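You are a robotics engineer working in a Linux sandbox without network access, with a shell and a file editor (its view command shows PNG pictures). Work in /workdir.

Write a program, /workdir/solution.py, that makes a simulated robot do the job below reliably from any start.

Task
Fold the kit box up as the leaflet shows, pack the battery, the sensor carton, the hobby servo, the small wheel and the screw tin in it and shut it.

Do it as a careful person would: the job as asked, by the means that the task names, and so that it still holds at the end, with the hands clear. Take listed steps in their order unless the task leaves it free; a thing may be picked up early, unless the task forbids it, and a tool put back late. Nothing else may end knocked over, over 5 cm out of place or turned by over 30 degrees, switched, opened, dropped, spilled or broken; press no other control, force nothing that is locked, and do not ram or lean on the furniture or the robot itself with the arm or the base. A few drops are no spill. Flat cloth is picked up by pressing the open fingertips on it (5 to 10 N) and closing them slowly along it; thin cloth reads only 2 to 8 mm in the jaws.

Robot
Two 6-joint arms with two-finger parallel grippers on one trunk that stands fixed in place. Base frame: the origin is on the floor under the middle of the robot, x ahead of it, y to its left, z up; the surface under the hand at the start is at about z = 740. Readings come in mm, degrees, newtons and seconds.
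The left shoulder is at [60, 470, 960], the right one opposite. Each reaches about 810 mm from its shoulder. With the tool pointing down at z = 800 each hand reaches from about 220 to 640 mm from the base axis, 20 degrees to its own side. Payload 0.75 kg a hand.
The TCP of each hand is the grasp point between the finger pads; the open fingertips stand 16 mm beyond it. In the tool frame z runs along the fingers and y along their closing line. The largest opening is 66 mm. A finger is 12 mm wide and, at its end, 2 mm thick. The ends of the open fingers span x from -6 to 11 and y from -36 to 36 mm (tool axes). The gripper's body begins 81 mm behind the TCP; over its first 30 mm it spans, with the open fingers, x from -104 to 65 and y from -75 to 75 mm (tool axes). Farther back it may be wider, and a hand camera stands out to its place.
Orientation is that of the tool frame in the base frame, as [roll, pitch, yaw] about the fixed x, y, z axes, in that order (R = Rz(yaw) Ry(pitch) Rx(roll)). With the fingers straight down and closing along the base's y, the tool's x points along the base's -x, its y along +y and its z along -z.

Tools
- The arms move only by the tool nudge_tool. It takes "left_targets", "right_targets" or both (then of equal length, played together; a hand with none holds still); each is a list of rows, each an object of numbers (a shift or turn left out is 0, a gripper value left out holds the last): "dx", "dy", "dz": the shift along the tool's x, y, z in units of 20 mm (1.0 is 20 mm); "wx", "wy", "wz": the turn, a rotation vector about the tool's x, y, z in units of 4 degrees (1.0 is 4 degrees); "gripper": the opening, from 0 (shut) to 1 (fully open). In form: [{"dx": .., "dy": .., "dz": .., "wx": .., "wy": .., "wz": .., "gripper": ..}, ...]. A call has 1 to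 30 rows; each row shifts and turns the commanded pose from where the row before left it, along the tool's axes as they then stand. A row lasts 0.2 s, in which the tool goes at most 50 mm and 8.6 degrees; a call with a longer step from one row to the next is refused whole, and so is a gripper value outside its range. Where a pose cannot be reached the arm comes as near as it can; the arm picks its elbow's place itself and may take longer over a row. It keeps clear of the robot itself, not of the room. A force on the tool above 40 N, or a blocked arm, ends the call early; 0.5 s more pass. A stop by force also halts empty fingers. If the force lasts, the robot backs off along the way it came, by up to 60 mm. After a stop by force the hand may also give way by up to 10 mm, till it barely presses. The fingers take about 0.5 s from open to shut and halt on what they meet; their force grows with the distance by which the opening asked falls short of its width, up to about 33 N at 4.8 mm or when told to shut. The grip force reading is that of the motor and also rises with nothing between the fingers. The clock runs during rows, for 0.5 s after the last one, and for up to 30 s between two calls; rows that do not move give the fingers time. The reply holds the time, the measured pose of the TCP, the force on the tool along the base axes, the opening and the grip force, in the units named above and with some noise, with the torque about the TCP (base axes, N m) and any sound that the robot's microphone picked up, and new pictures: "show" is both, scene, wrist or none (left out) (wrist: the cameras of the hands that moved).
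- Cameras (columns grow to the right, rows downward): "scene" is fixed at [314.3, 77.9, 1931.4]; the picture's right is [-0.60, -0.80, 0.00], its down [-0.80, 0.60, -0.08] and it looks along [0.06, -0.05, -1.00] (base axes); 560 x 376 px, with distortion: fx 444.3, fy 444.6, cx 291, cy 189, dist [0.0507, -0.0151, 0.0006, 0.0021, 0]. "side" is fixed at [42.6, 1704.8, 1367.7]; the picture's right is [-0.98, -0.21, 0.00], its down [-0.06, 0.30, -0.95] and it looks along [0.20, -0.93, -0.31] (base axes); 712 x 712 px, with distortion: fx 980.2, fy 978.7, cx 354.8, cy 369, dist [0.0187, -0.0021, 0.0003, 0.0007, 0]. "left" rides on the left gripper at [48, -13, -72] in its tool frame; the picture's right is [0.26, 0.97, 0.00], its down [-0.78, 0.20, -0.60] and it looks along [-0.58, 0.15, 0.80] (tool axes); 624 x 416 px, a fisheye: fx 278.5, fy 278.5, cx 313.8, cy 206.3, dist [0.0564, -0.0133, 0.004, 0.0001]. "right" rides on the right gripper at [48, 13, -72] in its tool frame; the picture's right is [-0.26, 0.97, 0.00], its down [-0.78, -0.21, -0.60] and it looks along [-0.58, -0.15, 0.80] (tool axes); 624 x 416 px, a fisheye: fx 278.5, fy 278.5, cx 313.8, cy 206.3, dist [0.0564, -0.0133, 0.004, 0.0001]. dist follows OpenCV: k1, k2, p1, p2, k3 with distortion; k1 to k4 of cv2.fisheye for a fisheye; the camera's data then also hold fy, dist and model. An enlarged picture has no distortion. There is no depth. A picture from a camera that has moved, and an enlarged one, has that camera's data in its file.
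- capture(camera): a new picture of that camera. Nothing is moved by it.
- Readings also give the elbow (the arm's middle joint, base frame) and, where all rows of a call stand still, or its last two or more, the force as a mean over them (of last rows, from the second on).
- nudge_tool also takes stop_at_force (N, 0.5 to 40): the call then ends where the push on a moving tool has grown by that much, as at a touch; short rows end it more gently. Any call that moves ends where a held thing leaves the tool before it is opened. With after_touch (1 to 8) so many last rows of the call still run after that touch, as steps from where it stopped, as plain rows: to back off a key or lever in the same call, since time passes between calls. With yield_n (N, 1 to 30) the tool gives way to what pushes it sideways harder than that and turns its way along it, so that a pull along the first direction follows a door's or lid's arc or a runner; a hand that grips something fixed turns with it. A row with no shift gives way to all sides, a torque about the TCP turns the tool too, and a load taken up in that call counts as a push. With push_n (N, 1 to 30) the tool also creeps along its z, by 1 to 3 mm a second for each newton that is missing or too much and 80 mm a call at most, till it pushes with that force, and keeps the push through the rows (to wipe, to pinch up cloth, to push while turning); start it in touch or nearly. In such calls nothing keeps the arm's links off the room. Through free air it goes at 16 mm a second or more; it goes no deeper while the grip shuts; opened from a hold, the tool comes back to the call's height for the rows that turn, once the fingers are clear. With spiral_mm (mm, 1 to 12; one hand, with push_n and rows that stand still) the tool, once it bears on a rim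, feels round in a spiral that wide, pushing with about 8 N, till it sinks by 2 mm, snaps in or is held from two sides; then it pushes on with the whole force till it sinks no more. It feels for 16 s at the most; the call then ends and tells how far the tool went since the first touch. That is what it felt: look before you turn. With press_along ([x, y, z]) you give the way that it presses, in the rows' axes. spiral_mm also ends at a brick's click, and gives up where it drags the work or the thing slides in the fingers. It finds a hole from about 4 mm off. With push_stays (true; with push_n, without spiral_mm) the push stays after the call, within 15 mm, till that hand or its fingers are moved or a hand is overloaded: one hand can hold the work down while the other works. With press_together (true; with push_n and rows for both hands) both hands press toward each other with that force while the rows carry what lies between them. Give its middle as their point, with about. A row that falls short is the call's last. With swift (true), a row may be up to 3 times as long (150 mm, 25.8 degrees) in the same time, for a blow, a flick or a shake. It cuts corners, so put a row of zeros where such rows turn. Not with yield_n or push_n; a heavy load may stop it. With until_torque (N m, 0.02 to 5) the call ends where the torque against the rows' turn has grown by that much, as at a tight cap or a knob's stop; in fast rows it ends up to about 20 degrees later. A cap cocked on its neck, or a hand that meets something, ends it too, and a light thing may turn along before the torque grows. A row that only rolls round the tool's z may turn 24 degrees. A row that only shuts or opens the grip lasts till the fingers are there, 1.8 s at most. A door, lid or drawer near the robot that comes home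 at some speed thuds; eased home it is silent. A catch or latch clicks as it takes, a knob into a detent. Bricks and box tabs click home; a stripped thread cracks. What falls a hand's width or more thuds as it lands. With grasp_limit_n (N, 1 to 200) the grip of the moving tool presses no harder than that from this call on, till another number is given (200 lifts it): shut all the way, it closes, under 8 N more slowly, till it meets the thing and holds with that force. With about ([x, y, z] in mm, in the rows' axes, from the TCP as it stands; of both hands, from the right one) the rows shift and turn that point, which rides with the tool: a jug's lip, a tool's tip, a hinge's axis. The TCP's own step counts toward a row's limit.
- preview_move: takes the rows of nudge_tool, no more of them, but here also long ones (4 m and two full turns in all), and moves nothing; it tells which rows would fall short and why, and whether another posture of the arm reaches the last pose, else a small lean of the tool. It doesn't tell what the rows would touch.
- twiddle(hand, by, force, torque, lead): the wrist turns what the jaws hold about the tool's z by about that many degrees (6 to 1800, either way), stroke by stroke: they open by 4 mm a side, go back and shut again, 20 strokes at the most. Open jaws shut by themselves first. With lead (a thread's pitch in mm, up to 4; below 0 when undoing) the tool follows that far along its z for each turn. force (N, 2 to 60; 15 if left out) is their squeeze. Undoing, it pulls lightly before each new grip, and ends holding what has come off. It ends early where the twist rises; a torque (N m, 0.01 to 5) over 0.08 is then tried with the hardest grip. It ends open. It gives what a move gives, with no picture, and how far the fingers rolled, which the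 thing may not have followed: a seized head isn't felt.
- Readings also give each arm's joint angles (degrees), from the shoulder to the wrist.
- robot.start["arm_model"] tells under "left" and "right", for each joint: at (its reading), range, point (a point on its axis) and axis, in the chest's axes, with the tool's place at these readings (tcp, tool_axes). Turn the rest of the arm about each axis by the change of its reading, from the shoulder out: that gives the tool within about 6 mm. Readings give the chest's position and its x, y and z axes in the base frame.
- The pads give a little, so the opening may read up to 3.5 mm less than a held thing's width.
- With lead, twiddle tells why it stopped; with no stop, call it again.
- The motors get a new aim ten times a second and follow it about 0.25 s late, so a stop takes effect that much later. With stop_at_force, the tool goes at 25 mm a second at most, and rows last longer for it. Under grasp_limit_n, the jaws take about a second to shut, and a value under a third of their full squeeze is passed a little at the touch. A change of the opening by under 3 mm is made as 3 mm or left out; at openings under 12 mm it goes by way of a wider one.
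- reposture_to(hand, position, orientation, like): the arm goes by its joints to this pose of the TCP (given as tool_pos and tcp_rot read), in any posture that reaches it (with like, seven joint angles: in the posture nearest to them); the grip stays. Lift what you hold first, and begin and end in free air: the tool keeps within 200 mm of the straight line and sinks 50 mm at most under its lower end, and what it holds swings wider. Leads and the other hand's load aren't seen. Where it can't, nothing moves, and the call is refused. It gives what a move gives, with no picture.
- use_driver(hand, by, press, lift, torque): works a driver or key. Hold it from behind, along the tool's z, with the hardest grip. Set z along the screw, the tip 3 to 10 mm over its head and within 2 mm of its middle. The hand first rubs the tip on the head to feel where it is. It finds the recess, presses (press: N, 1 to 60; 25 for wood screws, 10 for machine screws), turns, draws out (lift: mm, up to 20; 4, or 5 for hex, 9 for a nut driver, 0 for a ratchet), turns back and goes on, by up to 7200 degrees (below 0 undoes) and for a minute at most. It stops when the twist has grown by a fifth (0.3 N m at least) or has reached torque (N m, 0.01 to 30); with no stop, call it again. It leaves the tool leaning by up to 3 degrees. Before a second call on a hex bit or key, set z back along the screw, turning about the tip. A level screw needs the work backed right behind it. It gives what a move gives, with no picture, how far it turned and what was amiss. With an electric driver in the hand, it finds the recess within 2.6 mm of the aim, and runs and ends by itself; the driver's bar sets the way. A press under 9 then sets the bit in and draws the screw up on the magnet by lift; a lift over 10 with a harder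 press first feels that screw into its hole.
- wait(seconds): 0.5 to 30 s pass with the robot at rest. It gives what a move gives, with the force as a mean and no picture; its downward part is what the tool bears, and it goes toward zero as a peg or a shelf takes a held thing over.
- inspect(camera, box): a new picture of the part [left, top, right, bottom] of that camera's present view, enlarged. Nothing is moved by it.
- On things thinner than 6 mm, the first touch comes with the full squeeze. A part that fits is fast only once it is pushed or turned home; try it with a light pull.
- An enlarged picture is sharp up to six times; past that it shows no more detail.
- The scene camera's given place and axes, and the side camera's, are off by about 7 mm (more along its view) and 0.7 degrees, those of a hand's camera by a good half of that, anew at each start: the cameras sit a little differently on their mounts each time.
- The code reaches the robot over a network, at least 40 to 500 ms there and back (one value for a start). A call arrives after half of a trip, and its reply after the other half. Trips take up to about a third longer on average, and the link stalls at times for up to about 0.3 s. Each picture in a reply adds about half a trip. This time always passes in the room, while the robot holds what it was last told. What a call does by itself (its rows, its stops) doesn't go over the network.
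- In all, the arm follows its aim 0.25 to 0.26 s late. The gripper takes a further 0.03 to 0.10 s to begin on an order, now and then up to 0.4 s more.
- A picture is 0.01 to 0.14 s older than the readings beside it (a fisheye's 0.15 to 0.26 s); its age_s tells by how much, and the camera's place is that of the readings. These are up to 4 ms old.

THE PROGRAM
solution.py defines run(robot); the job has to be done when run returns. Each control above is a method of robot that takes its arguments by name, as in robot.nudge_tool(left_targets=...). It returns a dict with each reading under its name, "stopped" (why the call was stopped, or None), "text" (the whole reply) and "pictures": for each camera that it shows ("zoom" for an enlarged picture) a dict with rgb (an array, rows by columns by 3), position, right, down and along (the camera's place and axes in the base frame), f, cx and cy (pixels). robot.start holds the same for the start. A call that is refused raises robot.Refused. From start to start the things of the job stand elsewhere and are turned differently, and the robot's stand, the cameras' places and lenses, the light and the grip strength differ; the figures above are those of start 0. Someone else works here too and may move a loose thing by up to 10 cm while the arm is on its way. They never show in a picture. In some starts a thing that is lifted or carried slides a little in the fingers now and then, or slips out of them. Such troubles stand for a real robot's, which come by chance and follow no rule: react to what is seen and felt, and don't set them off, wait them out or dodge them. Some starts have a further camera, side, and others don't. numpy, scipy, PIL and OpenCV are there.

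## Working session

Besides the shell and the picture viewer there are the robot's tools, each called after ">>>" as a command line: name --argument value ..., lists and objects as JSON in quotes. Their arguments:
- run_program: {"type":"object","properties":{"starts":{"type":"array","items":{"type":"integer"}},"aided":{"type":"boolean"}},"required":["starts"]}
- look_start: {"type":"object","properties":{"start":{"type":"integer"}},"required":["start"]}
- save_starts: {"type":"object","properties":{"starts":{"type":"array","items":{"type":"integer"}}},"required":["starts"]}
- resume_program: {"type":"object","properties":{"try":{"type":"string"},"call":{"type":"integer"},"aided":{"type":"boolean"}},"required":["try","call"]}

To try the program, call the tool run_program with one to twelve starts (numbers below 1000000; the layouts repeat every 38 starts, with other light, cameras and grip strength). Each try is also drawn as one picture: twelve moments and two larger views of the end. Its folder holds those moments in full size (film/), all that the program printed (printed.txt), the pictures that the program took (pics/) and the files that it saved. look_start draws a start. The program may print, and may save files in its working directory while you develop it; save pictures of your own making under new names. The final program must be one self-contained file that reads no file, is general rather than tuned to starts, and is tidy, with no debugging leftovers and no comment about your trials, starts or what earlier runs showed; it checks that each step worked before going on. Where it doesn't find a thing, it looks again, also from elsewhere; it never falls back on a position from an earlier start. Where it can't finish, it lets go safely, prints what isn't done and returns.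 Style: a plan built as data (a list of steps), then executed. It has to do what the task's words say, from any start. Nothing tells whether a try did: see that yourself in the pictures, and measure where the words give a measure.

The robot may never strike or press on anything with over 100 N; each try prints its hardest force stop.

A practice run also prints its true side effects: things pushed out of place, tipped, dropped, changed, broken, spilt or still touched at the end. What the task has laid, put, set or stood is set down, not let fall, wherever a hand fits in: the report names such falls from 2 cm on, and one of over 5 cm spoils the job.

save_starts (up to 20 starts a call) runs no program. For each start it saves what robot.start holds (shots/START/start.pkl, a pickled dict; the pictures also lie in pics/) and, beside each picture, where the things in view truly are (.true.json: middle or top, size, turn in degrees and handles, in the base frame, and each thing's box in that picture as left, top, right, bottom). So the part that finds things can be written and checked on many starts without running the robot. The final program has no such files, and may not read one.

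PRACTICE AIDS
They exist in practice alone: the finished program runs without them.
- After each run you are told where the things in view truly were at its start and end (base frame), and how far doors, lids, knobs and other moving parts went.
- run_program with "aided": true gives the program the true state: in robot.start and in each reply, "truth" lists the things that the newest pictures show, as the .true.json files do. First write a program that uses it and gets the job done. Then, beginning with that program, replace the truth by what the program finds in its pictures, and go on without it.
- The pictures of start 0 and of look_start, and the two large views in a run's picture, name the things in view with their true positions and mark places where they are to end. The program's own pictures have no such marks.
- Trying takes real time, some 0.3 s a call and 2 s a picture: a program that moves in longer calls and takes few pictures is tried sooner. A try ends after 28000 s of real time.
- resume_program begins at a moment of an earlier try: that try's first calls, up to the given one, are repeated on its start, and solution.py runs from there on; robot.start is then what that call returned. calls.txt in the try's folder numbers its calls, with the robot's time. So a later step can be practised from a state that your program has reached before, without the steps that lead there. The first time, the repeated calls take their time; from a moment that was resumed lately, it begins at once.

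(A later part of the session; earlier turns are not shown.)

>>> run_program --starts '[1,3,15,16,18,25,27,29,36]' --aided true

```text
start 1: the program ran to its end; ended at 443 s after 134 calls; force stops 0; side effects: none; picture: runs/071_start1/film.png
truly, at the start (base frame, mm): kit box middle [373.0, 34.0, 741.0], turned 168.0 degrees; battery middle [309.0, 475.0, 749.0], turned -81.0 degrees; kit box inside top [372.0, 32.0, 743.0], turned 168.0 degrees; sensor carton middle [578.0, 318.0, 750.0], turned 172.0 degrees; hobby servo middle [338.0, 389.0, 750.0], turned -110.0 degrees; small wheel middle [364.0, -425.0, 750.0], turned -38.0 degrees; screw tin middle [546.0, -292.0, 750.0], turned 117.0 degrees; kit box right front ear middle [283.0, 178.0, 741.0], turned to -0.0 degrees (shut 90.0, open 0.0); kit box right back ear middle [232.0, -62.0, 741.0], turned to 0.0 degrees (shut 90.0, open 0.0); kit box back wall middle [347.0, -87.0, 741.0], turned to -0.0 degrees (shut 90.0, open 0.0); kit box front wall middle [398.0, 154.0, 741.0], turned to -0.0 degrees (shut 90.0, open 0.0); kit box wall top middle [404.0, 184.0, 741.0], turned to -0.0 degrees (shut 90.0, open 0.0); kit box inner wall middle [411.0, 212.0, 741.0], turned to -0.0 degrees (shut 90.0, open 0.0); kit box right side middle [257.0, 58.0, 741.0], turned to 0.0 degrees (shut 90.0, open 0.0); kit box right lid wing middle [216.0, -183.0, 741.0], turned to 0.0 degrees (shut 90.0, open 0.0); kit box lid middle [323.0, -202.0, 741.0], turned to 0.0 degrees (shut 90.0, open 0.0)
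truly, at the end (base frame, mm): kit box middle [368.0, 55.0, 741.0], turned -179.0 degrees; battery middle [309.0, 475.0, 749.0], turned -81.0 degrees; kit box inside top [368.0, 53.0, 743.0], turned -179.0 degrees; sensor carton middle [578.0, 318.0, 750.0], turned 172.0 degrees; hobby servo middle [338.0, 389.0, 750.0], turned -110.0 degrees; small wheel middle [364.0, -425.0, 750.0], turned -38.0 degrees; screw tin middle [546.0, -292.0, 750.0], turned 117.0 degrees; kit box wall top middle [366.0, 148.0, 795.0], turned to 81.2 degrees (shut 90.0, open 0.0); kit box inner wall middle [366.0, 144.0, 769.0], turned to 97.9 degrees (shut 90.0, open 0.0); kit box front wall middle [366.0, 151.0, 768.0], turned to 89.5 degrees (shut 90.0, open 0.0); kit box right back ear middle [260.0, -63.0, 768.0], turned to -41.4 degrees (shut 90.0, open 0.0); kit box right front ear middle [304.0, 147.0, 767.0], turned to 89.6 degrees (shut 90.0, open 0.0); kit box left front ear middle [427.0, 149.0, 767.0], turned to 89.6 degrees (shut 90.0, open 0.0); kit box right side middle [277.0, 52.0, 768.0], turned to 91.4 degrees (shut 90.0, open 0.0); kit box left side middle [459.0, 57.0, 768.0], turned to 91.4 degrees (shut 90.0, open 0.0); kit box left back ear middle [432.0, -37.0, 767.0], turned to 90.4 degrees (shut 90.0, open 0.0)
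truly, parts that move: kit box right front ear turns from 90 (shut) to 0 (open) degrees: -0 at the start, -75.4 to 151.7 on the way, 89.6 at the end; kit box right back ear turns from 90 (shut) to 0 (open) degrees: 0 at the start, -75.3 to 0.1 on the way, -41.4 at the end; kit box back wall turns from 90 (shut) to 0 (open) degrees: -0 at the start, -0 to 0.3 on the way, 0 at the end; kit box front wall turns from 90 (shut) to 0 (open) degrees: -0 at the start, -0.1 to 90.5 on the way, 89.5 at the end; kit box wall top turns from 90 (shut) to 0 (open) degrees: -0 at the start, -0.2 to 96.1 on the way, 81.2 at the end; kit box inner wall turns from 90 (shut) to 0 (open) degrees: -0 at the start, -0 to 109.9 on the way, 97.9 at the end; kit box right side turns from 90 (shut) to 0 (open) degrees: 0 at the start, 0 to 160 on the way, 91.4 at the end; kit box right lid wing turns from 90 (shut) to 0 (open) degrees: 0 at the start, 0 to 0.2 on the way, 0.2 at the end
Trouble trying to fold in the near back ear: a hand fell short of its way
Trouble trying to fold in the near back ear: a hand fell short of its way
Trouble trying to fold in the near back ear: a hand fell short of its way
Trouble trying to fold in the near back ear: a hand fell short of its way

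start 3: the program ran to its end; ended at 288 s after 84 calls; force stops 0; side effects: none; picture: runs/071_start3/film.png
truly, at the start (base frame, mm): kit box middle [486.0, 12.0, 741.0], turned -167.0 degrees; battery middle [362.0, 390.0, 749.0], turned 179.0 degrees; kit box inside top [487.0, 10.0, 743.0], turned -167.0 degrees; sensor carton middle [636.0, 255.0, 750.0], turned 59.0 degrees; hobby servo middle [553.0, 316.0, 750.0], turned 107.0 degrees; small wheel middle [549.0, -454.0, 750.0], turned 15.0 degrees; screw tin middle [426.0, -387.0, 750.0], turned -74.0 degrees; kit box right front ear middle [343.0, 104.0, 741.0], turned to -0.0 degrees (shut 90.0, open 0.0); kit box wall top middle [451.0, 161.0, 741.0], turned to -0.0 degrees (shut 90.0, open 0.0); kit box inner wall middle [444.0, 189.0, 741.0], turned to -0.0 degrees (shut 90.0, open 0.0); kit box front wall middle [458.0, 132.0, 741.0], turned to -0.0 degrees (shut 90.0, open 0.0); kit box right side middle [371.0, -16.0, 741.0], turned to 0.0 degrees (shut 90.0, open 0.0); kit box right back ear middle [400.0, -135.0, 741.0], turned to 0.0 degrees (shut 90.0, open 0.0); kit box left front ear middle [573.0, 158.0, 741.0], turned to -0.0 degrees (shut 90.0, open 0.0); kit box right lid wing middle [438.0, -251.0, 741.0], turned to 0.0 degrees (shut 90.0, open 0.0); kit box left side middle [601.0, 39.0, 741.0], turned to 0.0 degrees (shut 90.0, open 0.0)
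truly, at the end (base frame, mm): kit box middle [391.0, 49.0, 742.0], turned -179.0 degrees; battery middle [362.0, 390.0, 749.0], turned 179.0 degrees; kit box inside top [391.0, 47.0, 743.0], turned -179.0 degrees; sensor carton middle [636.0, 255.0, 750.0], turned 59.0 degrees; hobby servo middle [553.0, 316.0, 750.0], turned 107.0 degrees; small wheel middle [549.0, -454.0, 750.0], turned 15.0 degrees; screw tin middle [426.0, -387.0, 750.0], turned -74.0 degrees; kit box inner wall middle [388.0, 231.0, 741.0], turned to 0.2 degrees (shut 90.0, open 0.0); kit box lid middle [395.0, -192.0, 741.0], turned to 0.1 degrees (shut 90.0, open 0.0); kit box wall top middle [388.0, 202.0, 742.0], turned to -0.2 degrees (shut 90.0, open 0.0); kit box front wall middle [389.0, 172.0, 742.0], turned to 0.0 degrees (shut 90.0, open 0.0); kit box left front ear middle [453.0, 145.0, 769.0], turned to 86.0 degrees (shut 90.0, open 0.0); kit box right front ear middle [281.0, 163.0, 769.0], turned to -39.7 degrees (shut 90.0, open 0.0); kit box lid flap middle [396.0, -306.0, 742.0], turned to 0.2 degrees (shut 90.0, open 0.0); kit box right lid wing middle [287.0, -198.0, 742.0], turned to 0.2 degrees (shut 90.0, open 0.0); kit box left lid wing middle [503.0, -194.0, 742.0], turned to 0.3 degrees (shut 90.0, open 0.0)
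truly, parts that move: kit box right front ear turns from 90 (shut) to 0 (open) degrees: -0 at the start, -72.4 to 0.1 on the way, -39.7 at the end; kit box wall top turns from 90 (shut) to 0 (open) degrees: -0 at the start, -0.2 to -0 on the way, -0.2 at the end; kit box inner wall turns from 90 (shut) to 0 (open) degrees: -0 at the start, -0 to 0.3 on the way, 0.2 at the end; kit box front wall turns from 90 (shut) to 0 (open) degrees: -0 at the start, -0.1 to 0.6 on the way, 0 at the end; kit box right side turns from 90 (shut) to 0 (open) degrees: 0 at the start, 0 to 159.1 on the way, 93.6 at the end; kit box right back ear turns from 90 (shut) to 0 (open) degrees: 0 at the start, -72.3 to 0.1 on the way, -39.7 at the end; kit box left front ear turns from 90 (shut) to 0 (open) degrees: -0 at the start, -76.3 to 147.3 on the way, 86 at the end; kit box right lid wing turns from 90 (shut) to 0 (open) degrees: 0 at the start, 0 to 0.2 on the way, 0.2 at the end
Trouble trying to fold in the near front ear: a panel cannot be made out
Trouble trying to fold in the near front ear: a panel cannot be made out
Trouble trying to fold in the near front ear: a panel cannot be made out
Trouble trying to fold in the near front ear: a panel cannot be made out

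start 15: the program ran to its end; ended at 214 s after 65 calls; force stops 0; side effects: none; picture: runs/071_start15/film.png
truly, at the start (base frame, mm): kit box middle [362.0, 133.0, 741.0], turned 177.0 degrees; battery middle [450.0, 559.0, 749.0], turned 120.0 degrees; kit box inside top [362.0, 131.0, 743.0], turned 177.0 degrees; sensor carton middle [306.0, 393.0, 750.0], turned -142.0 degrees; hobby servo middle [510.0, 344.0, 750.0], turned 99.0 degrees; small wheel middle [255.0, -309.0, 750.0], turned -163.0 degrees; screw tin middle [597.0, -202.0, 750.0], turned -105.0 degrees; kit box back wall middle [356.0, 10.0, 741.0], turned to -0.0 degrees (shut 90.0, open 0.0); kit box lid middle [349.0, -108.0, 741.0], turned to 0.0 degrees (shut 90.0, open 0.0); kit box right back ear middle [238.0, 17.0, 741.0], turned to 0.0 degrees (shut 90.0, open 0.0); kit box left back ear middle [473.0, 4.0, 741.0], turned to 0.0 degrees (shut 90.0, open 0.0); kit box right lid wing middle [241.0, -105.0, 741.0], turned to 0.0 degrees (shut 90.0, open 0.0); kit box left lid wing middle [457.0, -117.0, 741.0], turned to 0.0 degrees (shut 90.0, open 0.0); kit box lid flap middle [343.0, -221.0, 741.0], turned to 0.0 degrees (shut 90.0, open 0.0); kit box right side middle [244.0, 140.0, 741.0], turned to 0.0 degrees (shut 90.0, open 0.0); kit box left side middle [480.0, 127.0, 741.0], turned to 0.0 degrees (shut 90.0, open 0.0)
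truly, at the end (base frame, mm): kit box middle [373.0, 57.0, 741.0], turned 179.0 degrees; battery middle [450.0, 559.0, 749.0], turned 120.0 degrees; kit box inside top [373.0, 55.0, 743.0], turned 179.0 degrees; sensor carton middle [306.0, 393.0, 750.0], turned -142.0 degrees; hobby servo middle [510.0, 344.0, 750.0], turned 99.0 degrees; small wheel middle [260.0, -373.0, 750.0], turned -163.0 degrees; screw tin middle [597.0, -202.0, 750.0], turned -105.0 degrees; kit box right side middle [255.0, 59.0, 742.0], turned to 0.1 degrees (shut 90.0, open 0.0); kit box right front ear middle [257.0, 182.0, 742.0], turned to 0.1 degrees (shut 90.0, open 0.0); kit box back wall middle [370.0, -66.0, 741.0], turned to -0.0 degrees (shut 90.0, open 0.0); kit box left side middle [491.0, 55.0, 742.0], turned to 0.1 degrees (shut 90.0, open 0.0); kit box left back ear middle [488.0, -68.0, 742.0], turned to 0.1 degrees (shut 90.0, open 0.0); kit box front wall middle [375.0, 180.0, 742.0], turned to 0.0 degrees (shut 90.0, open 0.0); kit box wall top middle [376.0, 210.0, 742.0], turned to -0.2 degrees (shut 90.0, open 0.0); kit box right back ear middle [253.0, -63.0, 742.0], turned to 0.1 degrees (shut 90.0, open 0.0); kit box inner wall middle [376.0, 240.0, 742.0], turned to 0.2 degrees (shut 90.0, open 0.0)
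truly, parts that move: kit box back wall turns from 90 (shut) to 0 (open) degrees: -0 at the start, -0 to 0.1 on the way, -0 at the end; kit box lid turns from 90 (shut) to 0 (open) degrees: 0 at the start, -0.1 to 0.1 on the way, -0.1 at the end; kit box right back ear turns from 90 (shut) to 0 (open) degrees: 0 at the start, 0 to 0.1 on the way, 0.1 at the end; kit box left back ear turns from 90 (shut) to 0 (open) degrees: 0 at the start, 0 to 0.1 on the way, 0.1 at the end; kit box right lid wing turns from 90 (shut) to 0 (open) degrees: 0 at the start, 0 to 0.1 on the way, 0.1 at the end; kit box left lid wing turns from 90 (shut) to 0 (open) degrees: 0 at the start, 0 to 0.1 on the way, 0.1 at the end; kit box lid flap turns from 90 (shut) to 0 (open) degrees: 0 at the start, 0 to 0.1 on the way, 0.1 at the end; kit box right side turns from 90 (shut) to 0 (open) degrees: 0 at the start, 0 to 0.1 on the way, 0.1 at the end
Trouble trying to fold up the near side: a hand fell short of its way
Trouble trying to fold up the near side: a hand fell short of its way
Trouble trying to fold up the near side: a hand fell short of its way
Trouble trying to fold up the near side: a hand fell short of its way

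start 16: the program ran to its end; ended at 288 s after 89 calls; force stops 0; side effects: none; picture: runs/071_start16/film.png
truly, at the start (base frame, mm): kit box middle [474.0, -54.0, 741.0], turned 4.0 degrees; battery middle [458.0, 367.0, 749.0], turned 6.0 degrees; kit box inside top [474.0, -53.0, 743.0], turned 4.0 degrees; sensor carton middle [593.0, 356.0, 750.0], turned -173.0 degrees; hobby servo middle [351.0, 405.0, 750.0], turned -38.0 degrees; small wheel middle [423.0, -364.0, 750.0], turned -20.0 degrees; screw tin middle [615.0, -302.0, 750.0], turned -137.0 degrees; kit box left lid wing middle [348.0, 182.0, 741.0], turned to 0.0 degrees (shut 90.0, open 0.0); kit box lid middle [456.0, 186.0, 741.0], turned to 0.0 degrees (shut 90.0, open 0.0); kit box lid flap middle [447.0, 299.0, 741.0], turned to 0.0 degrees (shut 90.0, open 0.0); kit box left side middle [356.0, -63.0, 741.0], turned to 0.0 degrees (shut 90.0, open 0.0); kit box left back ear middle [347.0, 59.0, 741.0], turned to 0.0 degrees (shut 90.0, open 0.0); kit box left front ear middle [366.0, -186.0, 741.0], turned to -0.0 degrees (shut 90.0, open 0.0); kit box back wall middle [465.0, 69.0, 741.0], turned to -0.0 degrees (shut 90.0, open 0.0); kit box right lid wing middle [563.0, 198.0, 741.0], turned to 0.0 degrees (shut 90.0, open 0.0); kit box front wall middle [484.0, -177.0, 741.0], turned to -0.0 degrees (shut 90.0, open 0.0)
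truly, at the end (base frame, mm): kit box middle [393.0, -52.0, 741.0], turned 0.0 degrees; battery middle [460.0, 431.0, 749.0], turned 5.0 degrees; kit box inside top [393.0, -50.0, 743.0], turned 0.0 degrees; sensor carton middle [593.0, 356.0, 750.0], turned -173.0 degrees; hobby servo middle [351.0, 405.0, 750.0], turned -38.0 degrees; small wheel middle [423.0, -364.0, 750.0], turned -20.0 degrees; screw tin middle [615.0, -302.0, 750.0], turned -137.0 degrees; kit box inner wall middle [392.0, -235.0, 742.0], turned to 0.1 degrees (shut 90.0, open 0.0); kit box lid middle [394.0, 189.0, 742.0], turned to -0.1 degrees (shut 90.0, open 0.0); kit box wall top middle [392.0, -205.0, 741.0], turned to -0.0 degrees (shut 90.0, open 0.0); kit box front wall middle [392.0, -175.0, 742.0], turned to -0.0 degrees (shut 90.0, open 0.0); kit box right front ear middle [456.0, -147.0, 770.0], turned to 87.7 degrees (shut 90.0, open 0.0); kit box left front ear middle [283.0, -167.0, 769.0], turned to -39.9 degrees (shut 90.0, open 0.0); kit box lid flap middle [395.0, 303.0, 742.0], turned to 0.1 degrees (shut 90.0, open 0.0); kit box right lid wing middle [502.0, 192.0, 742.0], turned to 0.2 degrees (shut 90.0, open 0.0); kit box left lid wing middle [286.0, 193.0, 742.0], turned to 0.2 degrees (shut 90.0, open 0.0)
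truly, parts that move: kit box left lid wing turns from 90 (shut) to 0 (open) degrees: 0 at the start, 0 to 0.2 on the way, 0.2 at the end; kit box lid turns from 90 (shut) to 0 (open) degrees: 0 at the start, -0.3 to 0.1 on the way, -0.1 at the end; kit box lid flap turns from 90 (shut) to 0 (open) degrees: 0 at the start, 0 to 0.1 on the way, 0.1 at the end; kit box left side turns from 90 (shut) to 0 (open) degrees: 0 at the start, 0 to 159.2 on the way, 93.9 at the end; kit box left back ear turns from 90 (shut) to 0 (open) degrees: 0 at the start, -72.8 to 0.1 on the way, -39.9 at the end; kit box left front ear turns from 90 (shut) to 0 (open) degrees: -0 at the start, -72.8 to -0 on the way, -39.9 at the end; kit box back wall turns from 90 (shut) to 0 (open) degrees: -0 at the start, -0.1 to 0.2 on the way, 0.1 at the end; kit box right lid wing turns from 90 (shut) to 0 (open) degrees: 0 at the start, 0 to 0.2 on the way, 0.2 at the end
Trouble trying to fold in the near front ear: a panel cannot be made out
Trouble trying to fold in the near front ear: a panel cannot be made out
Trouble trying to fold in the near front ear: a panel cannot be made out
Trouble trying to fold in the near front ear: a panel cannot be made out

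start 18: the program ran to its end; ended at 994 s after 284 calls; force stops 3, the hardest at 40 N; side effects: none; picture: runs/071_start18/film.png
truly, at the start (base frame, mm): kit box middle [379.0, 17.0, 741.0], turned 164.0 degrees; battery middle [686.0, 201.0, 749.0], turned 162.0 degrees; kit box inside top [378.0, 16.0, 743.0], turned 164.0 degrees; sensor carton middle [447.0, 329.0, 750.0], turned 76.0 degrees; hobby servo middle [354.0, 357.0, 750.0], turned -56.0 degrees; small wheel middle [413.0, -456.0, 750.0], turned -141.0 degrees; screw tin middle [250.0, -398.0, 750.0], turned 13.0 degrees; kit box right front ear middle [298.0, 167.0, 741.0], turned to -0.0 degrees (shut 90.0, open 0.0); kit box back wall middle [346.0, -101.0, 741.0], turned to -0.0 degrees (shut 90.0, open 0.0); kit box lid middle [314.0, -215.0, 741.0], turned to 0.0 degrees (shut 90.0, open 0.0); kit box front wall middle [412.0, 136.0, 741.0], turned to -0.0 degrees (shut 90.0, open 0.0); kit box wall top middle [420.0, 165.0, 741.0], turned to -0.0 degrees (shut 90.0, open 0.0); kit box right back ear middle [232.0, -69.0, 741.0], turned to 0.0 degrees (shut 90.0, open 0.0); kit box inner wall middle [428.0, 193.0, 741.0], turned to -0.0 degrees (shut 90.0, open 0.0); kit box left back ear middle [459.0, -132.0, 741.0], turned to 0.0 degrees (shut 90.0, open 0.0); kit box right side middle [265.0, 49.0, 741.0], turned to 0.0 degrees (shut 90.0, open 0.0)
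truly, at the end (base frame, mm): kit box middle [395.0, 6.0, 741.0], turned 180.0 degrees; battery middle [364.0, 5.0, 752.0], turned 180.0 degrees; kit box inside top [395.0, 4.0, 743.0], turned 180.0 degrees; sensor carton middle [430.0, 49.0, 753.0], turned 90.0 degrees; hobby servo middle [356.0, 55.0, 753.0], turned 180.0 degrees; small wheel middle [432.0, -46.0, 753.0], turned -97.0 degrees; screw tin middle [361.0, -51.0, 753.0], turned 81.0 degrees; kit box wall top middle [395.0, 100.0, 795.0], turned to 85.3 degrees (shut 90.0, open 0.0); kit box back wall middle [395.0, -91.0, 768.0], turned to 88.2 degrees (shut 90.0, open 0.0); kit box front wall middle [395.0, 103.0, 768.0], turned to 89.5 degrees (shut 90.0, open 0.0); kit box inner wall middle [395.0, 96.0, 769.0], turned to 93.9 degrees (shut 90.0, open 0.0); kit box left front ear middle [457.0, 100.0, 768.0], turned to 89.6 degrees (shut 90.0, open 0.0); kit box right back ear middle [333.0, -87.0, 768.0], turned to 89.6 degrees (shut 90.0, open 0.0); kit box lid flap middle [395.0, 92.0, 766.0], turned to 86.1 degrees (shut 90.0, open 0.0); kit box left back ear middle [457.0, -87.0, 768.0], turned to 89.6 degrees (shut 90.0, open 0.0); kit box right front ear middle [333.0, 100.0, 768.0], turned to 89.6 degrees (shut 90.0, open 0.0)
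truly, parts that move: kit box right front ear turns from 90 (shut) to 0 (open) degrees: -0 at the start, -71.4 to 149.3 on the way, 89.6 at the end; kit box back wall turns from 90 (shut) to 0 (open) degrees: -0 at the start, -0.2 to 90.5 on the way, 88.2 at the end; kit box lid turns from 90 (shut) to 0 (open) degrees: 0 at the start, -2.8 to 93 on the way, 93 at the end; kit box front wall turns from 90 (shut) to 0 (open) degrees: -0 at the start, -0.1 to 90.5 on the way, 89.5 at the end; kit box wall top turns from 90 (shut) to 0 (open) degrees: -0 at the start, -0.1 to 96.1 on the way, 85.3 at the end; kit box right back ear turns from 90 (shut) to 0 (open) degrees: 0 at the start, -71.4 to 153.9 on the way, 89.6 at the end; kit box inner wall turns from 90 (shut) to 0 (open) degrees: -0 at the start, -0 to 100 on the way, 93.9 at the end; kit box left back ear turns from 90 (shut) to 0 (open) degrees: 0 at the start, -76.2 to 155.3 on the way, 89.6 at the end
Trouble trying to slide the box between the hands: stopped in row 4 (left hand): the force on the tool passed its limit at 40 N (the readings are from after the stop); the commanded pose is now the measured one
Trouble trying to slide the box between the hands: stopped in row 4 (left hand): the force on the tool passed its limit at 40 N (the readings are from after the stop); the commanded pose is now the measured one
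Trouble trying to slide the box between the hands: stopped in row 7 (left hand): the force on the tool passed its limit at 40 N (the readings are from after the stop); the commanded pose is now the measured one
Trouble trying to pack the battery: the left arm cannot reach [681. 204. 766.]
Trouble trying to pack the battery: the fingertips did not land on the battery
Trouble trying to pack the small wheel: stopped in row 11 (right hand): the held thing left the tool; the commanded pose is now the measured one

start 25: the program ran to its end; ended at 400 s after 119 calls; force stops 0; side effects: none; picture: runs/071_start25/film.png
truly, at the start (base frame, mm): kit box middle [354.0, 150.0, 741.0], turned -178.0 degrees; battery middle [370.0, 424.0, 749.0], turned -57.0 degrees; kit box inside top [354.0, 148.0, 743.0], turned -178.0 degrees; sensor carton middle [422.0, 522.0, 750.0], turned 12.0 degrees; hobby servo middle [481.0, 387.0, 750.0], turned 78.0 degrees; small wheel middle [281.0, -290.0, 750.0], turned -90.0 degrees; screw tin middle [373.0, -337.0, 750.0], turned -33.0 degrees; kit box inner wall middle [348.0, 332.0, 741.0], turned to -0.0 degrees (shut 90.0, open 0.0); kit box wall top middle [349.0, 303.0, 741.0], turned to -0.0 degrees (shut 90.0, open 0.0); kit box front wall middle [350.0, 273.0, 741.0], turned to -0.0 degrees (shut 90.0, open 0.0); kit box left front ear middle [468.0, 276.0, 741.0], turned to -0.0 degrees (shut 90.0, open 0.0); kit box right front ear middle [232.0, 269.0, 741.0], turned to -0.0 degrees (shut 90.0, open 0.0); kit box left side middle [472.0, 153.0, 741.0], turned to 0.0 degrees (shut 90.0, open 0.0); kit box right side middle [235.0, 146.0, 741.0], turned to 0.0 degrees (shut 90.0, open 0.0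); kit box right back ear middle [239.0, 24.0, 741.0], turned to 0.0 degrees (shut 90.0, open 0.0); kit box back wall middle [357.0, 27.0, 741.0], turned to -0.0 degrees (shut 90.0, open 0.0)
truly, at the end (base frame, mm): kit box middle [385.0, 38.0, 741.0], turned 178.0 degrees; battery middle [370.0, 424.0, 749.0], turned -57.0 degrees; kit box inside top [385.0, 36.0, 743.0], turned 178.0 degrees; sensor carton middle [422.0, 522.0, 750.0], turned 12.0 degrees; hobby servo middle [481.0, 387.0, 750.0], turned 78.0 degrees; small wheel middle [254.0, -352.0, 750.0], turned -90.0 degrees; screw tin middle [373.0, -391.0, 750.0], turned -33.0 degrees; kit box lid middle [378.0, -203.0, 741.0], turned to 0.0 degrees (shut 90.0, open 0.0); kit box lid flap middle [375.0, -316.0, 742.0], turned to 0.1 degrees (shut 90.0, open 0.0); kit box right lid wing middle [270.0, -204.0, 742.0], turned to 0.1 degrees (shut 90.0, open 0.0); kit box left lid wing middle [486.0, -210.0, 742.0], turned to 0.1 degrees (shut 90.0, open 0.0); kit box back wall middle [382.0, -85.0, 741.0], turned to 0.0 degrees (shut 90.0, open 0.0); kit box right back ear middle [270.0, -76.0, 766.0], turned to -34.9 degrees (shut 90.0, open 0.0); kit box left back ear middle [493.0, -80.0, 769.0], turned to -42.7 degrees (shut 90.0, open 0.0); kit box left side middle [476.0, 36.0, 768.0], turned to 91.7 degrees (shut 90.0, open 0.0); kit box right side middle [290.0, 41.0, 768.0], turned to 82.2 degrees (shut 90.0, open 0.0)
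truly, parts that move: kit box inner wall turns from 90 (shut) to 0 (open) degrees: -0 at the start, -0 to 28.2 on the way, 16.3 at the end; kit box wall top turns from 90 (shut) to 0 (open) degrees: -0 at the start, -6.5 to 8.3 on the way, 1.4 at the end; kit box front wall turns from 90 (shut) to 0 (open) degrees: -0 at the start, -0.2 to 90.5 on the way, 51.1 at the end; kit box left front ear turns from 90 (shut) to 0 (open) degrees: -0 at the start, -77.1 to 150.8 on the way, 88.5 at the end; kit box right front ear turns from 90 (shut) to 0 (open) degrees: -0 at the start, -73 to 152.9 on the way, 88.8 at the end; kit box left side turns from 90 (shut) to 0 (open) degrees: 0 at the start, 0 to 160.6 on the way, 91.7 at the end; kit box right side turns from 90 (shut) to 0 (open) degrees: 0 at the start, 0 to 159.3 on the way, 82.2 at the end; kit box right back ear turns from 90 (shut) to 0 (open) degrees: 0 at the start, -73 to 0.1 on the way, -34.9 at the end
Trouble trying to fold down the inner wall: the tabs did not click
Trouble trying to fold down the inner wall: the box is not where it was
Trouble trying to fold down the inner wall: the box is not where it was
Trouble trying to fold down the inner wall: the box is not where it was

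start 27: the program ran to its end; ended at 311 s after 90 calls; force stops 0; side effects: none; picture: runs/071_start27/film.png
truly, at the start (base frame, mm): kit box middle [493.0, 69.0, 741.0], turned 161.0 degrees; battery middle [441.0, 408.0, 749.0], turned -61.0 degrees; kit box inside top [492.0, 68.0, 743.0], turned 161.0 degrees; sensor carton middle [642.0, 329.0, 750.0], turned 12.0 degrees; hobby servo middle [390.0, 314.0, 750.0], turned 63.0 degrees; small wheel middle [506.0, -363.0, 750.0], turned -92.0 degrees; screw tin middle [607.0, -431.0, 750.0], turned 15.0 degrees; kit box lid middle [414.0, -159.0, 741.0], turned to 0.0 degrees (shut 90.0, open 0.0); kit box right lid wing middle [311.0, -127.0, 741.0], turned to 0.0 degrees (shut 90.0, open 0.0); kit box lid flap middle [377.0, -266.0, 741.0], turned to 0.0 degrees (shut 90.0, open 0.0); kit box back wall middle [453.0, -47.0, 741.0], turned to -0.0 degrees (shut 90.0, open 0.0); kit box left lid wing middle [515.0, -197.0, 741.0], turned to 0.0 degrees (shut 90.0, open 0.0); kit box right back ear middle [341.0, -8.0, 741.0], turned to 0.0 degrees (shut 90.0, open 0.0); kit box right front ear middle [421.0, 224.0, 741.0], turned to -0.0 degrees (shut 90.0, open 0.0); kit box right side middle [381.0, 108.0, 741.0], turned to 0.0 degrees (shut 90.0, open 0.0); kit box left back ear middle [565.0, -85.0, 741.0], turned to 0.0 degrees (shut 90.0, open 0.0)
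truly, at the end (base frame, mm): kit box middle [399.0, 56.0, 741.0], turned -178.0 degrees; battery middle [441.0, 408.0, 749.0], turned -61.0 degrees; kit box inside top [399.0, 54.0, 743.0], turned -178.0 degrees; sensor carton middle [642.0, 329.0, 750.0], turned 12.0 degrees; hobby servo middle [514.0, 344.0, 750.0], turned 63.0 degrees; small wheel middle [506.0, -363.0, 750.0], turned -92.0 degrees; screw tin middle [607.0, -431.0, 750.0], turned 15.0 degrees; kit box inner wall middle [391.0, 238.0, 742.0], turned to 0.1 degrees (shut 90.0, open 0.0); kit box wall top middle [392.0, 209.0, 742.0], turned to -0.0 degrees (shut 90.0, open 0.0); kit box lid middle [409.0, -185.0, 742.0], turned to -0.1 degrees (shut 90.0, open 0.0); kit box front wall middle [393.0, 179.0, 742.0], turned to 0.0 degrees (shut 90.0, open 0.0); kit box left front ear middle [458.0, 153.0, 769.0], turned to 87.0 degrees (shut 90.0, open 0.0); kit box right front ear middle [285.0, 167.0, 769.0], turned to -39.5 degrees (shut 90.0, open 0.0); kit box right lid wing middle [301.0, -193.0, 742.0], turned to 0.0 degrees (shut 90.0, open 0.0); kit box lid flap middle [414.0, -299.0, 742.0], turned to 0.1 degrees (shut 90.0, open 0.0); kit box left lid wing middle [517.0, -184.0, 742.0], turned to 0.2 degrees (shut 90.0, open 0.0)
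truly, parts that move: kit box lid turns from 90 (shut) to 0 (open) degrees: 0 at the start, -0.3 to 0.1 on the way, -0.1 at the end; kit box right lid wing turns from 90 (shut) to 0 (open) degrees: 0 at the start, 0 to 0 on the way, 0 at the end; kit box lid flap turns from 90 (shut) to 0 (open) degrees: 0 at the start, 0 to 0.1 on the way, 0.1 at the end; kit box back wall turns from 90 (shut) to 0 (open) degrees: -0 at the start, -0.1 to 0.3 on the way, 0.1 at the end; kit box left lid wing turns from 90 (shut) to 0 (open) degrees: 0 at the start, 0 to 0.2 on the way, 0.2 at the end; kit box right back ear turns from 90 (shut) to 0 (open) degrees: 0 at the start, -71.8 to 0 on the way, -39.4 at the end; kit box right front ear turns from 90 (shut) to 0 (open) degrees: -0 at the start, -71.8 to -0 on the way, -39.5 at the end; kit box right side turns from 90 (shut) to 0 (open) degrees: 0 at the start, 0 to 158.9 on the way, 93.7 at the end
Trouble trying to fold in the near front ear: a panel cannot be made out
Trouble trying to fold in the near front ear: a panel cannot be made out
Trouble trying to fold in the near front ear: a panel cannot be made out
Trouble trying to fold in the near front ear: a panel cannot be made out

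start 29: the program ran to its end; ended at 282 s after 88 calls; force stops 0; side effects: none; picture: runs/071_start29/film.png
truly, at the start (base frame, mm): kit box middle [427.0, 59.0, 741.0], turned -175.0 degrees; battery middle [477.0, 355.0, 749.0], turned 21.0 degrees; kit box inside top [428.0, 57.0, 743.0], turned -175.0 degrees; sensor carton middle [601.0, 319.0, 750.0], turned 172.0 degrees; hobby servo middle [730.0, 236.0, 750.0], turned -24.0 degrees; small wheel middle [432.0, -441.0, 750.0], turned 69.0 degrees; screw tin middle [313.0, -299.0, 750.0], turned -54.0 degrees; kit box right lid wing middle [342.0, -195.0, 741.0], turned to 0.0 degrees (shut 90.0, open 0.0); kit box lid middle [450.0, -182.0, 741.0], turned to 0.0 degrees (shut 90.0, open 0.0); kit box right back ear middle [321.0, -74.0, 741.0], turned to 0.0 degrees (shut 90.0, open 0.0); kit box back wall middle [439.0, -64.0, 741.0], turned to -0.0 degrees (shut 90.0, open 0.0); kit box inner wall middle [411.0, 240.0, 741.0], turned to -0.0 degrees (shut 90.0, open 0.0); kit box wall top middle [413.0, 211.0, 741.0], turned to -0.0 degrees (shut 90.0, open 0.0); kit box front wall middle [416.0, 181.0, 741.0], turned to -0.0 degrees (shut 90.0, open 0.0); kit box lid flap middle [460.0, -295.0, 741.0], turned to 0.0 degrees (shut 90.0, open 0.0); kit box left lid wing middle [557.0, -175.0, 741.0], turned to 0.0 degrees (shut 90.0, open 0.0)
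truly, at the end (base frame, mm): kit box middle [386.0, 48.0, 742.0], turned -179.0 degrees; battery middle [477.0, 355.0, 749.0], turned 21.0 degrees; kit box inside top [386.0, 46.0, 743.0], turned -179.0 degrees; sensor carton middle [601.0, 319.0, 750.0], turned 172.0 degrees; hobby servo middle [730.0, 236.0, 750.0], turned -24.0 degrees; small wheel middle [432.0, -441.0, 750.0], turned 69.0 degrees; screw tin middle [309.0, -383.0, 750.0], turned -54.0 degrees; kit box inner wall middle [384.0, 231.0, 741.0], turned to 0.3 degrees (shut 90.0, open 0.0); kit box lid middle [389.0, -193.0, 741.0], turned to 0.0 degrees (shut 90.0, open 0.0); kit box wall top middle [384.0, 201.0, 742.0], turned to -0.3 degrees (shut 90.0, open 0.0); kit box front wall middle [385.0, 171.0, 742.0], turned to -0.0 degrees (shut 90.0, open 0.0); kit box left front ear middle [449.0, 144.0, 770.0], turned to 86.5 degrees (shut 90.0, open 0.0); kit box right front ear middle [276.0, 162.0, 769.0], turned to -41.3 degrees (shut 90.0, open 0.0); kit box lid flap middle [390.0, -307.0, 742.0], turned to 0.2 degrees (shut 90.0, open 0.0); kit box right lid wing middle [281.0, -198.0, 742.0], turned to 0.2 degrees (shut 90.0, open 0.0); kit box left lid wing middle [497.0, -196.0, 742.0], turned to 0.2 degrees (shut 90.0, open 0.0)
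truly, parts that move: kit box right lid wing turns from 90 (shut) to 0 (open) degrees: 0 at the start, 0 to 0.2 on the way, 0.2 at the end; kit box lid turns from 90 (shut) to 0 (open) degrees: 0 at the start, -0.3 to 0.1 on the way, 0 at the end; kit box right back ear turns from 90 (shut) to 0 (open) degrees: 0 at the start, -74.8 to 0.1 on the way, -41.3 at the end; kit box back wall turns from 90 (shut) to 0 (open) degrees: -0 at the start, -0 to 0.3 on the way, -0 at the end; kit box inner wall turns from 90 (shut) to 0 (open) degrees: -0 at the start, -0 to 0.3 on the way, 0.3 at the end; kit box wall top turns from 90 (shut) to 0 (open) degrees: -0 at the start, -0.3 to -0 on the way, -0.3 at the end; kit box front wall turns from 90 (shut) to 0 (open) degrees: -0 at the start, -0 to 0.2 on the way, -0 at the end; kit box lid flap turns from 90 (shut) to 0 (open) degrees: 0 at the start, 0 to 0.2 on the way, 0.2 at the end
Trouble trying to fold in the near front ear: a panel cannot be made out
Trouble trying to fold in the near front ear: a panel cannot be made out
Trouble trying to fold in the near front ear: a panel cannot be made out
Trouble trying to fold in the near front ear: a panel cannot be made out

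start 36: the program ran to its end; ended at 900 s after 259 calls; force stops 2, the hardest at 40 N; side effects: none; picture: runs/071_start36/film.png
truly, at the start (base frame, mm): kit box middle [427.0, -110.0, 741.0], turned 27.0 degrees; battery middle [519.0, 293.0, 749.0], turned -134.0 degrees; kit box inside top [426.0, -109.0, 743.0], turned 27.0 degrees; sensor carton middle [442.0, 448.0, 750.0], turned 163.0 degrees; hobby servo middle [244.0, 313.0, 750.0], turned -58.0 degrees; small wheel middle [431.0, -508.0, 750.0], turned -90.0 degrees; screw tin middle [364.0, -365.0, 750.0], turned 83.0 degrees; kit box right lid wing middle [412.0, 157.0, 741.0], turned to 0.0 degrees (shut 90.0, open 0.0); kit box lid middle [318.0, 105.0, 741.0], turned to 0.0 degrees (shut 90.0, open 0.0); kit box lid flap middle [266.0, 206.0, 741.0], turned to 0.0 degrees (shut 90.0, open 0.0); kit box left side middle [321.0, -164.0, 741.0], turned to 0.0 degrees (shut 90.0, open 0.0); kit box left front ear middle [377.0, -273.0, 741.0], turned to -0.0 degrees (shut 90.0, open 0.0); kit box front wall middle [482.0, -220.0, 741.0], turned to -0.0 degrees (shut 90.0, open 0.0); kit box right back ear middle [477.0, 52.0, 741.0], turned to 0.0 degrees (shut 90.0, open 0.0); kit box wall top middle [496.0, -247.0, 741.0], turned to -0.0 degrees (shut 90.0, open 0.0); kit box back wall middle [371.0, 0.0, 741.0], turned to -0.0 degrees (shut 90.0, open 0.0)
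truly, at the end (base frame, mm): kit box middle [387.0, -6.0, 741.0], turned 0.0 degrees; battery middle [358.0, 0.0, 752.0], turned -180.0 degrees; kit box inside top [387.0, -4.0, 743.0], turned 0.0 degrees; sensor carton middle [426.0, 50.0, 753.0], turned 90.0 degrees; hobby servo middle [351.0, 54.0, 753.0], turned -179.0 degrees; small wheel middle [419.0, -46.0, 753.0], turned 6.0 degrees; screw tin middle [349.0, -55.0, 753.0], turned 154.0 degrees; kit box wall top middle [388.0, -100.0, 794.0], turned to 94.8 degrees (shut 90.0, open 0.0); kit box back wall middle [387.0, 92.0, 768.0], turned to 87.8 degrees (shut 90.0, open 0.0); kit box front wall middle [388.0, -103.0, 768.0], turned to 89.5 degrees (shut 90.0, open 0.0); kit box left back ear middle [325.0, 87.0, 768.0], turned to 89.7 degrees (shut 90.0, open 0.0); kit box inner wall middle [388.0, -96.0, 768.0], turned to 84.4 degrees (shut 90.0, open 0.0); kit box right back ear middle [448.0, 88.0, 768.0], turned to 89.5 degrees (shut 90.0, open 0.0); kit box lid flap middle [388.0, -91.0, 766.0], turned to 85.6 degrees (shut 90.0, open 0.0); kit box right front ear middle [449.0, -99.0, 768.0], turned to 89.6 degrees (shut 90.0, open 0.0); kit box left front ear middle [326.0, -100.0, 768.0], turned to 89.6 degrees (shut 90.0, open 0.0)
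truly, parts that move: kit box right lid wing turns from 90 (shut) to 0 (open) degrees: 0 at the start, 0 to 168.6 on the way, 98.4 at the end; kit box lid turns from 90 (shut) to 0 (open) degrees: 0 at the start, -2.9 to 91.9 on the way, 91.9 at the end; kit box lid flap turns from 90 (shut) to 0 (open) degrees: 0 at the start, 0 to 116.3 on the way, 85.6 at the end; kit box left side turns from 90 (shut) to 0 (open) degrees: 0 at the start, 0 to 159.5 on the way, 90.9 at the end; kit box left front ear turns from 90 (shut) to 0 (open) degrees: -0 at the start, -73.8 to 155.5 on the way, 89.6 at the end; kit box front wall turns from 90 (shut) to 0 (open) degrees: -0 at the start, -0.2 to 90.5 on the way, 89.5 at the end; kit box right back ear turns from 90 (shut) to 0 (open) degrees: 0 at the start, -76.8 to 154.4 on the way, 89.5 at the end; kit box wall top turns from 90 (shut) to 0 (open) degrees: -0 at the start, -0.1 to 95.3 on the way, 94.8 at the end
Trouble trying to slide the lid between the hands: stopped in row 12 (left hand): the force on the tool passed its limit at 40 N (the readings are from after the stop); the commanded pose is now the measured one
Trouble trying to slide the box between the hands: stopped in row 11 (right hand): the force on the tool passed its limit at 40 N (the readings are from after the stop); the commanded pose is now the measured one
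```

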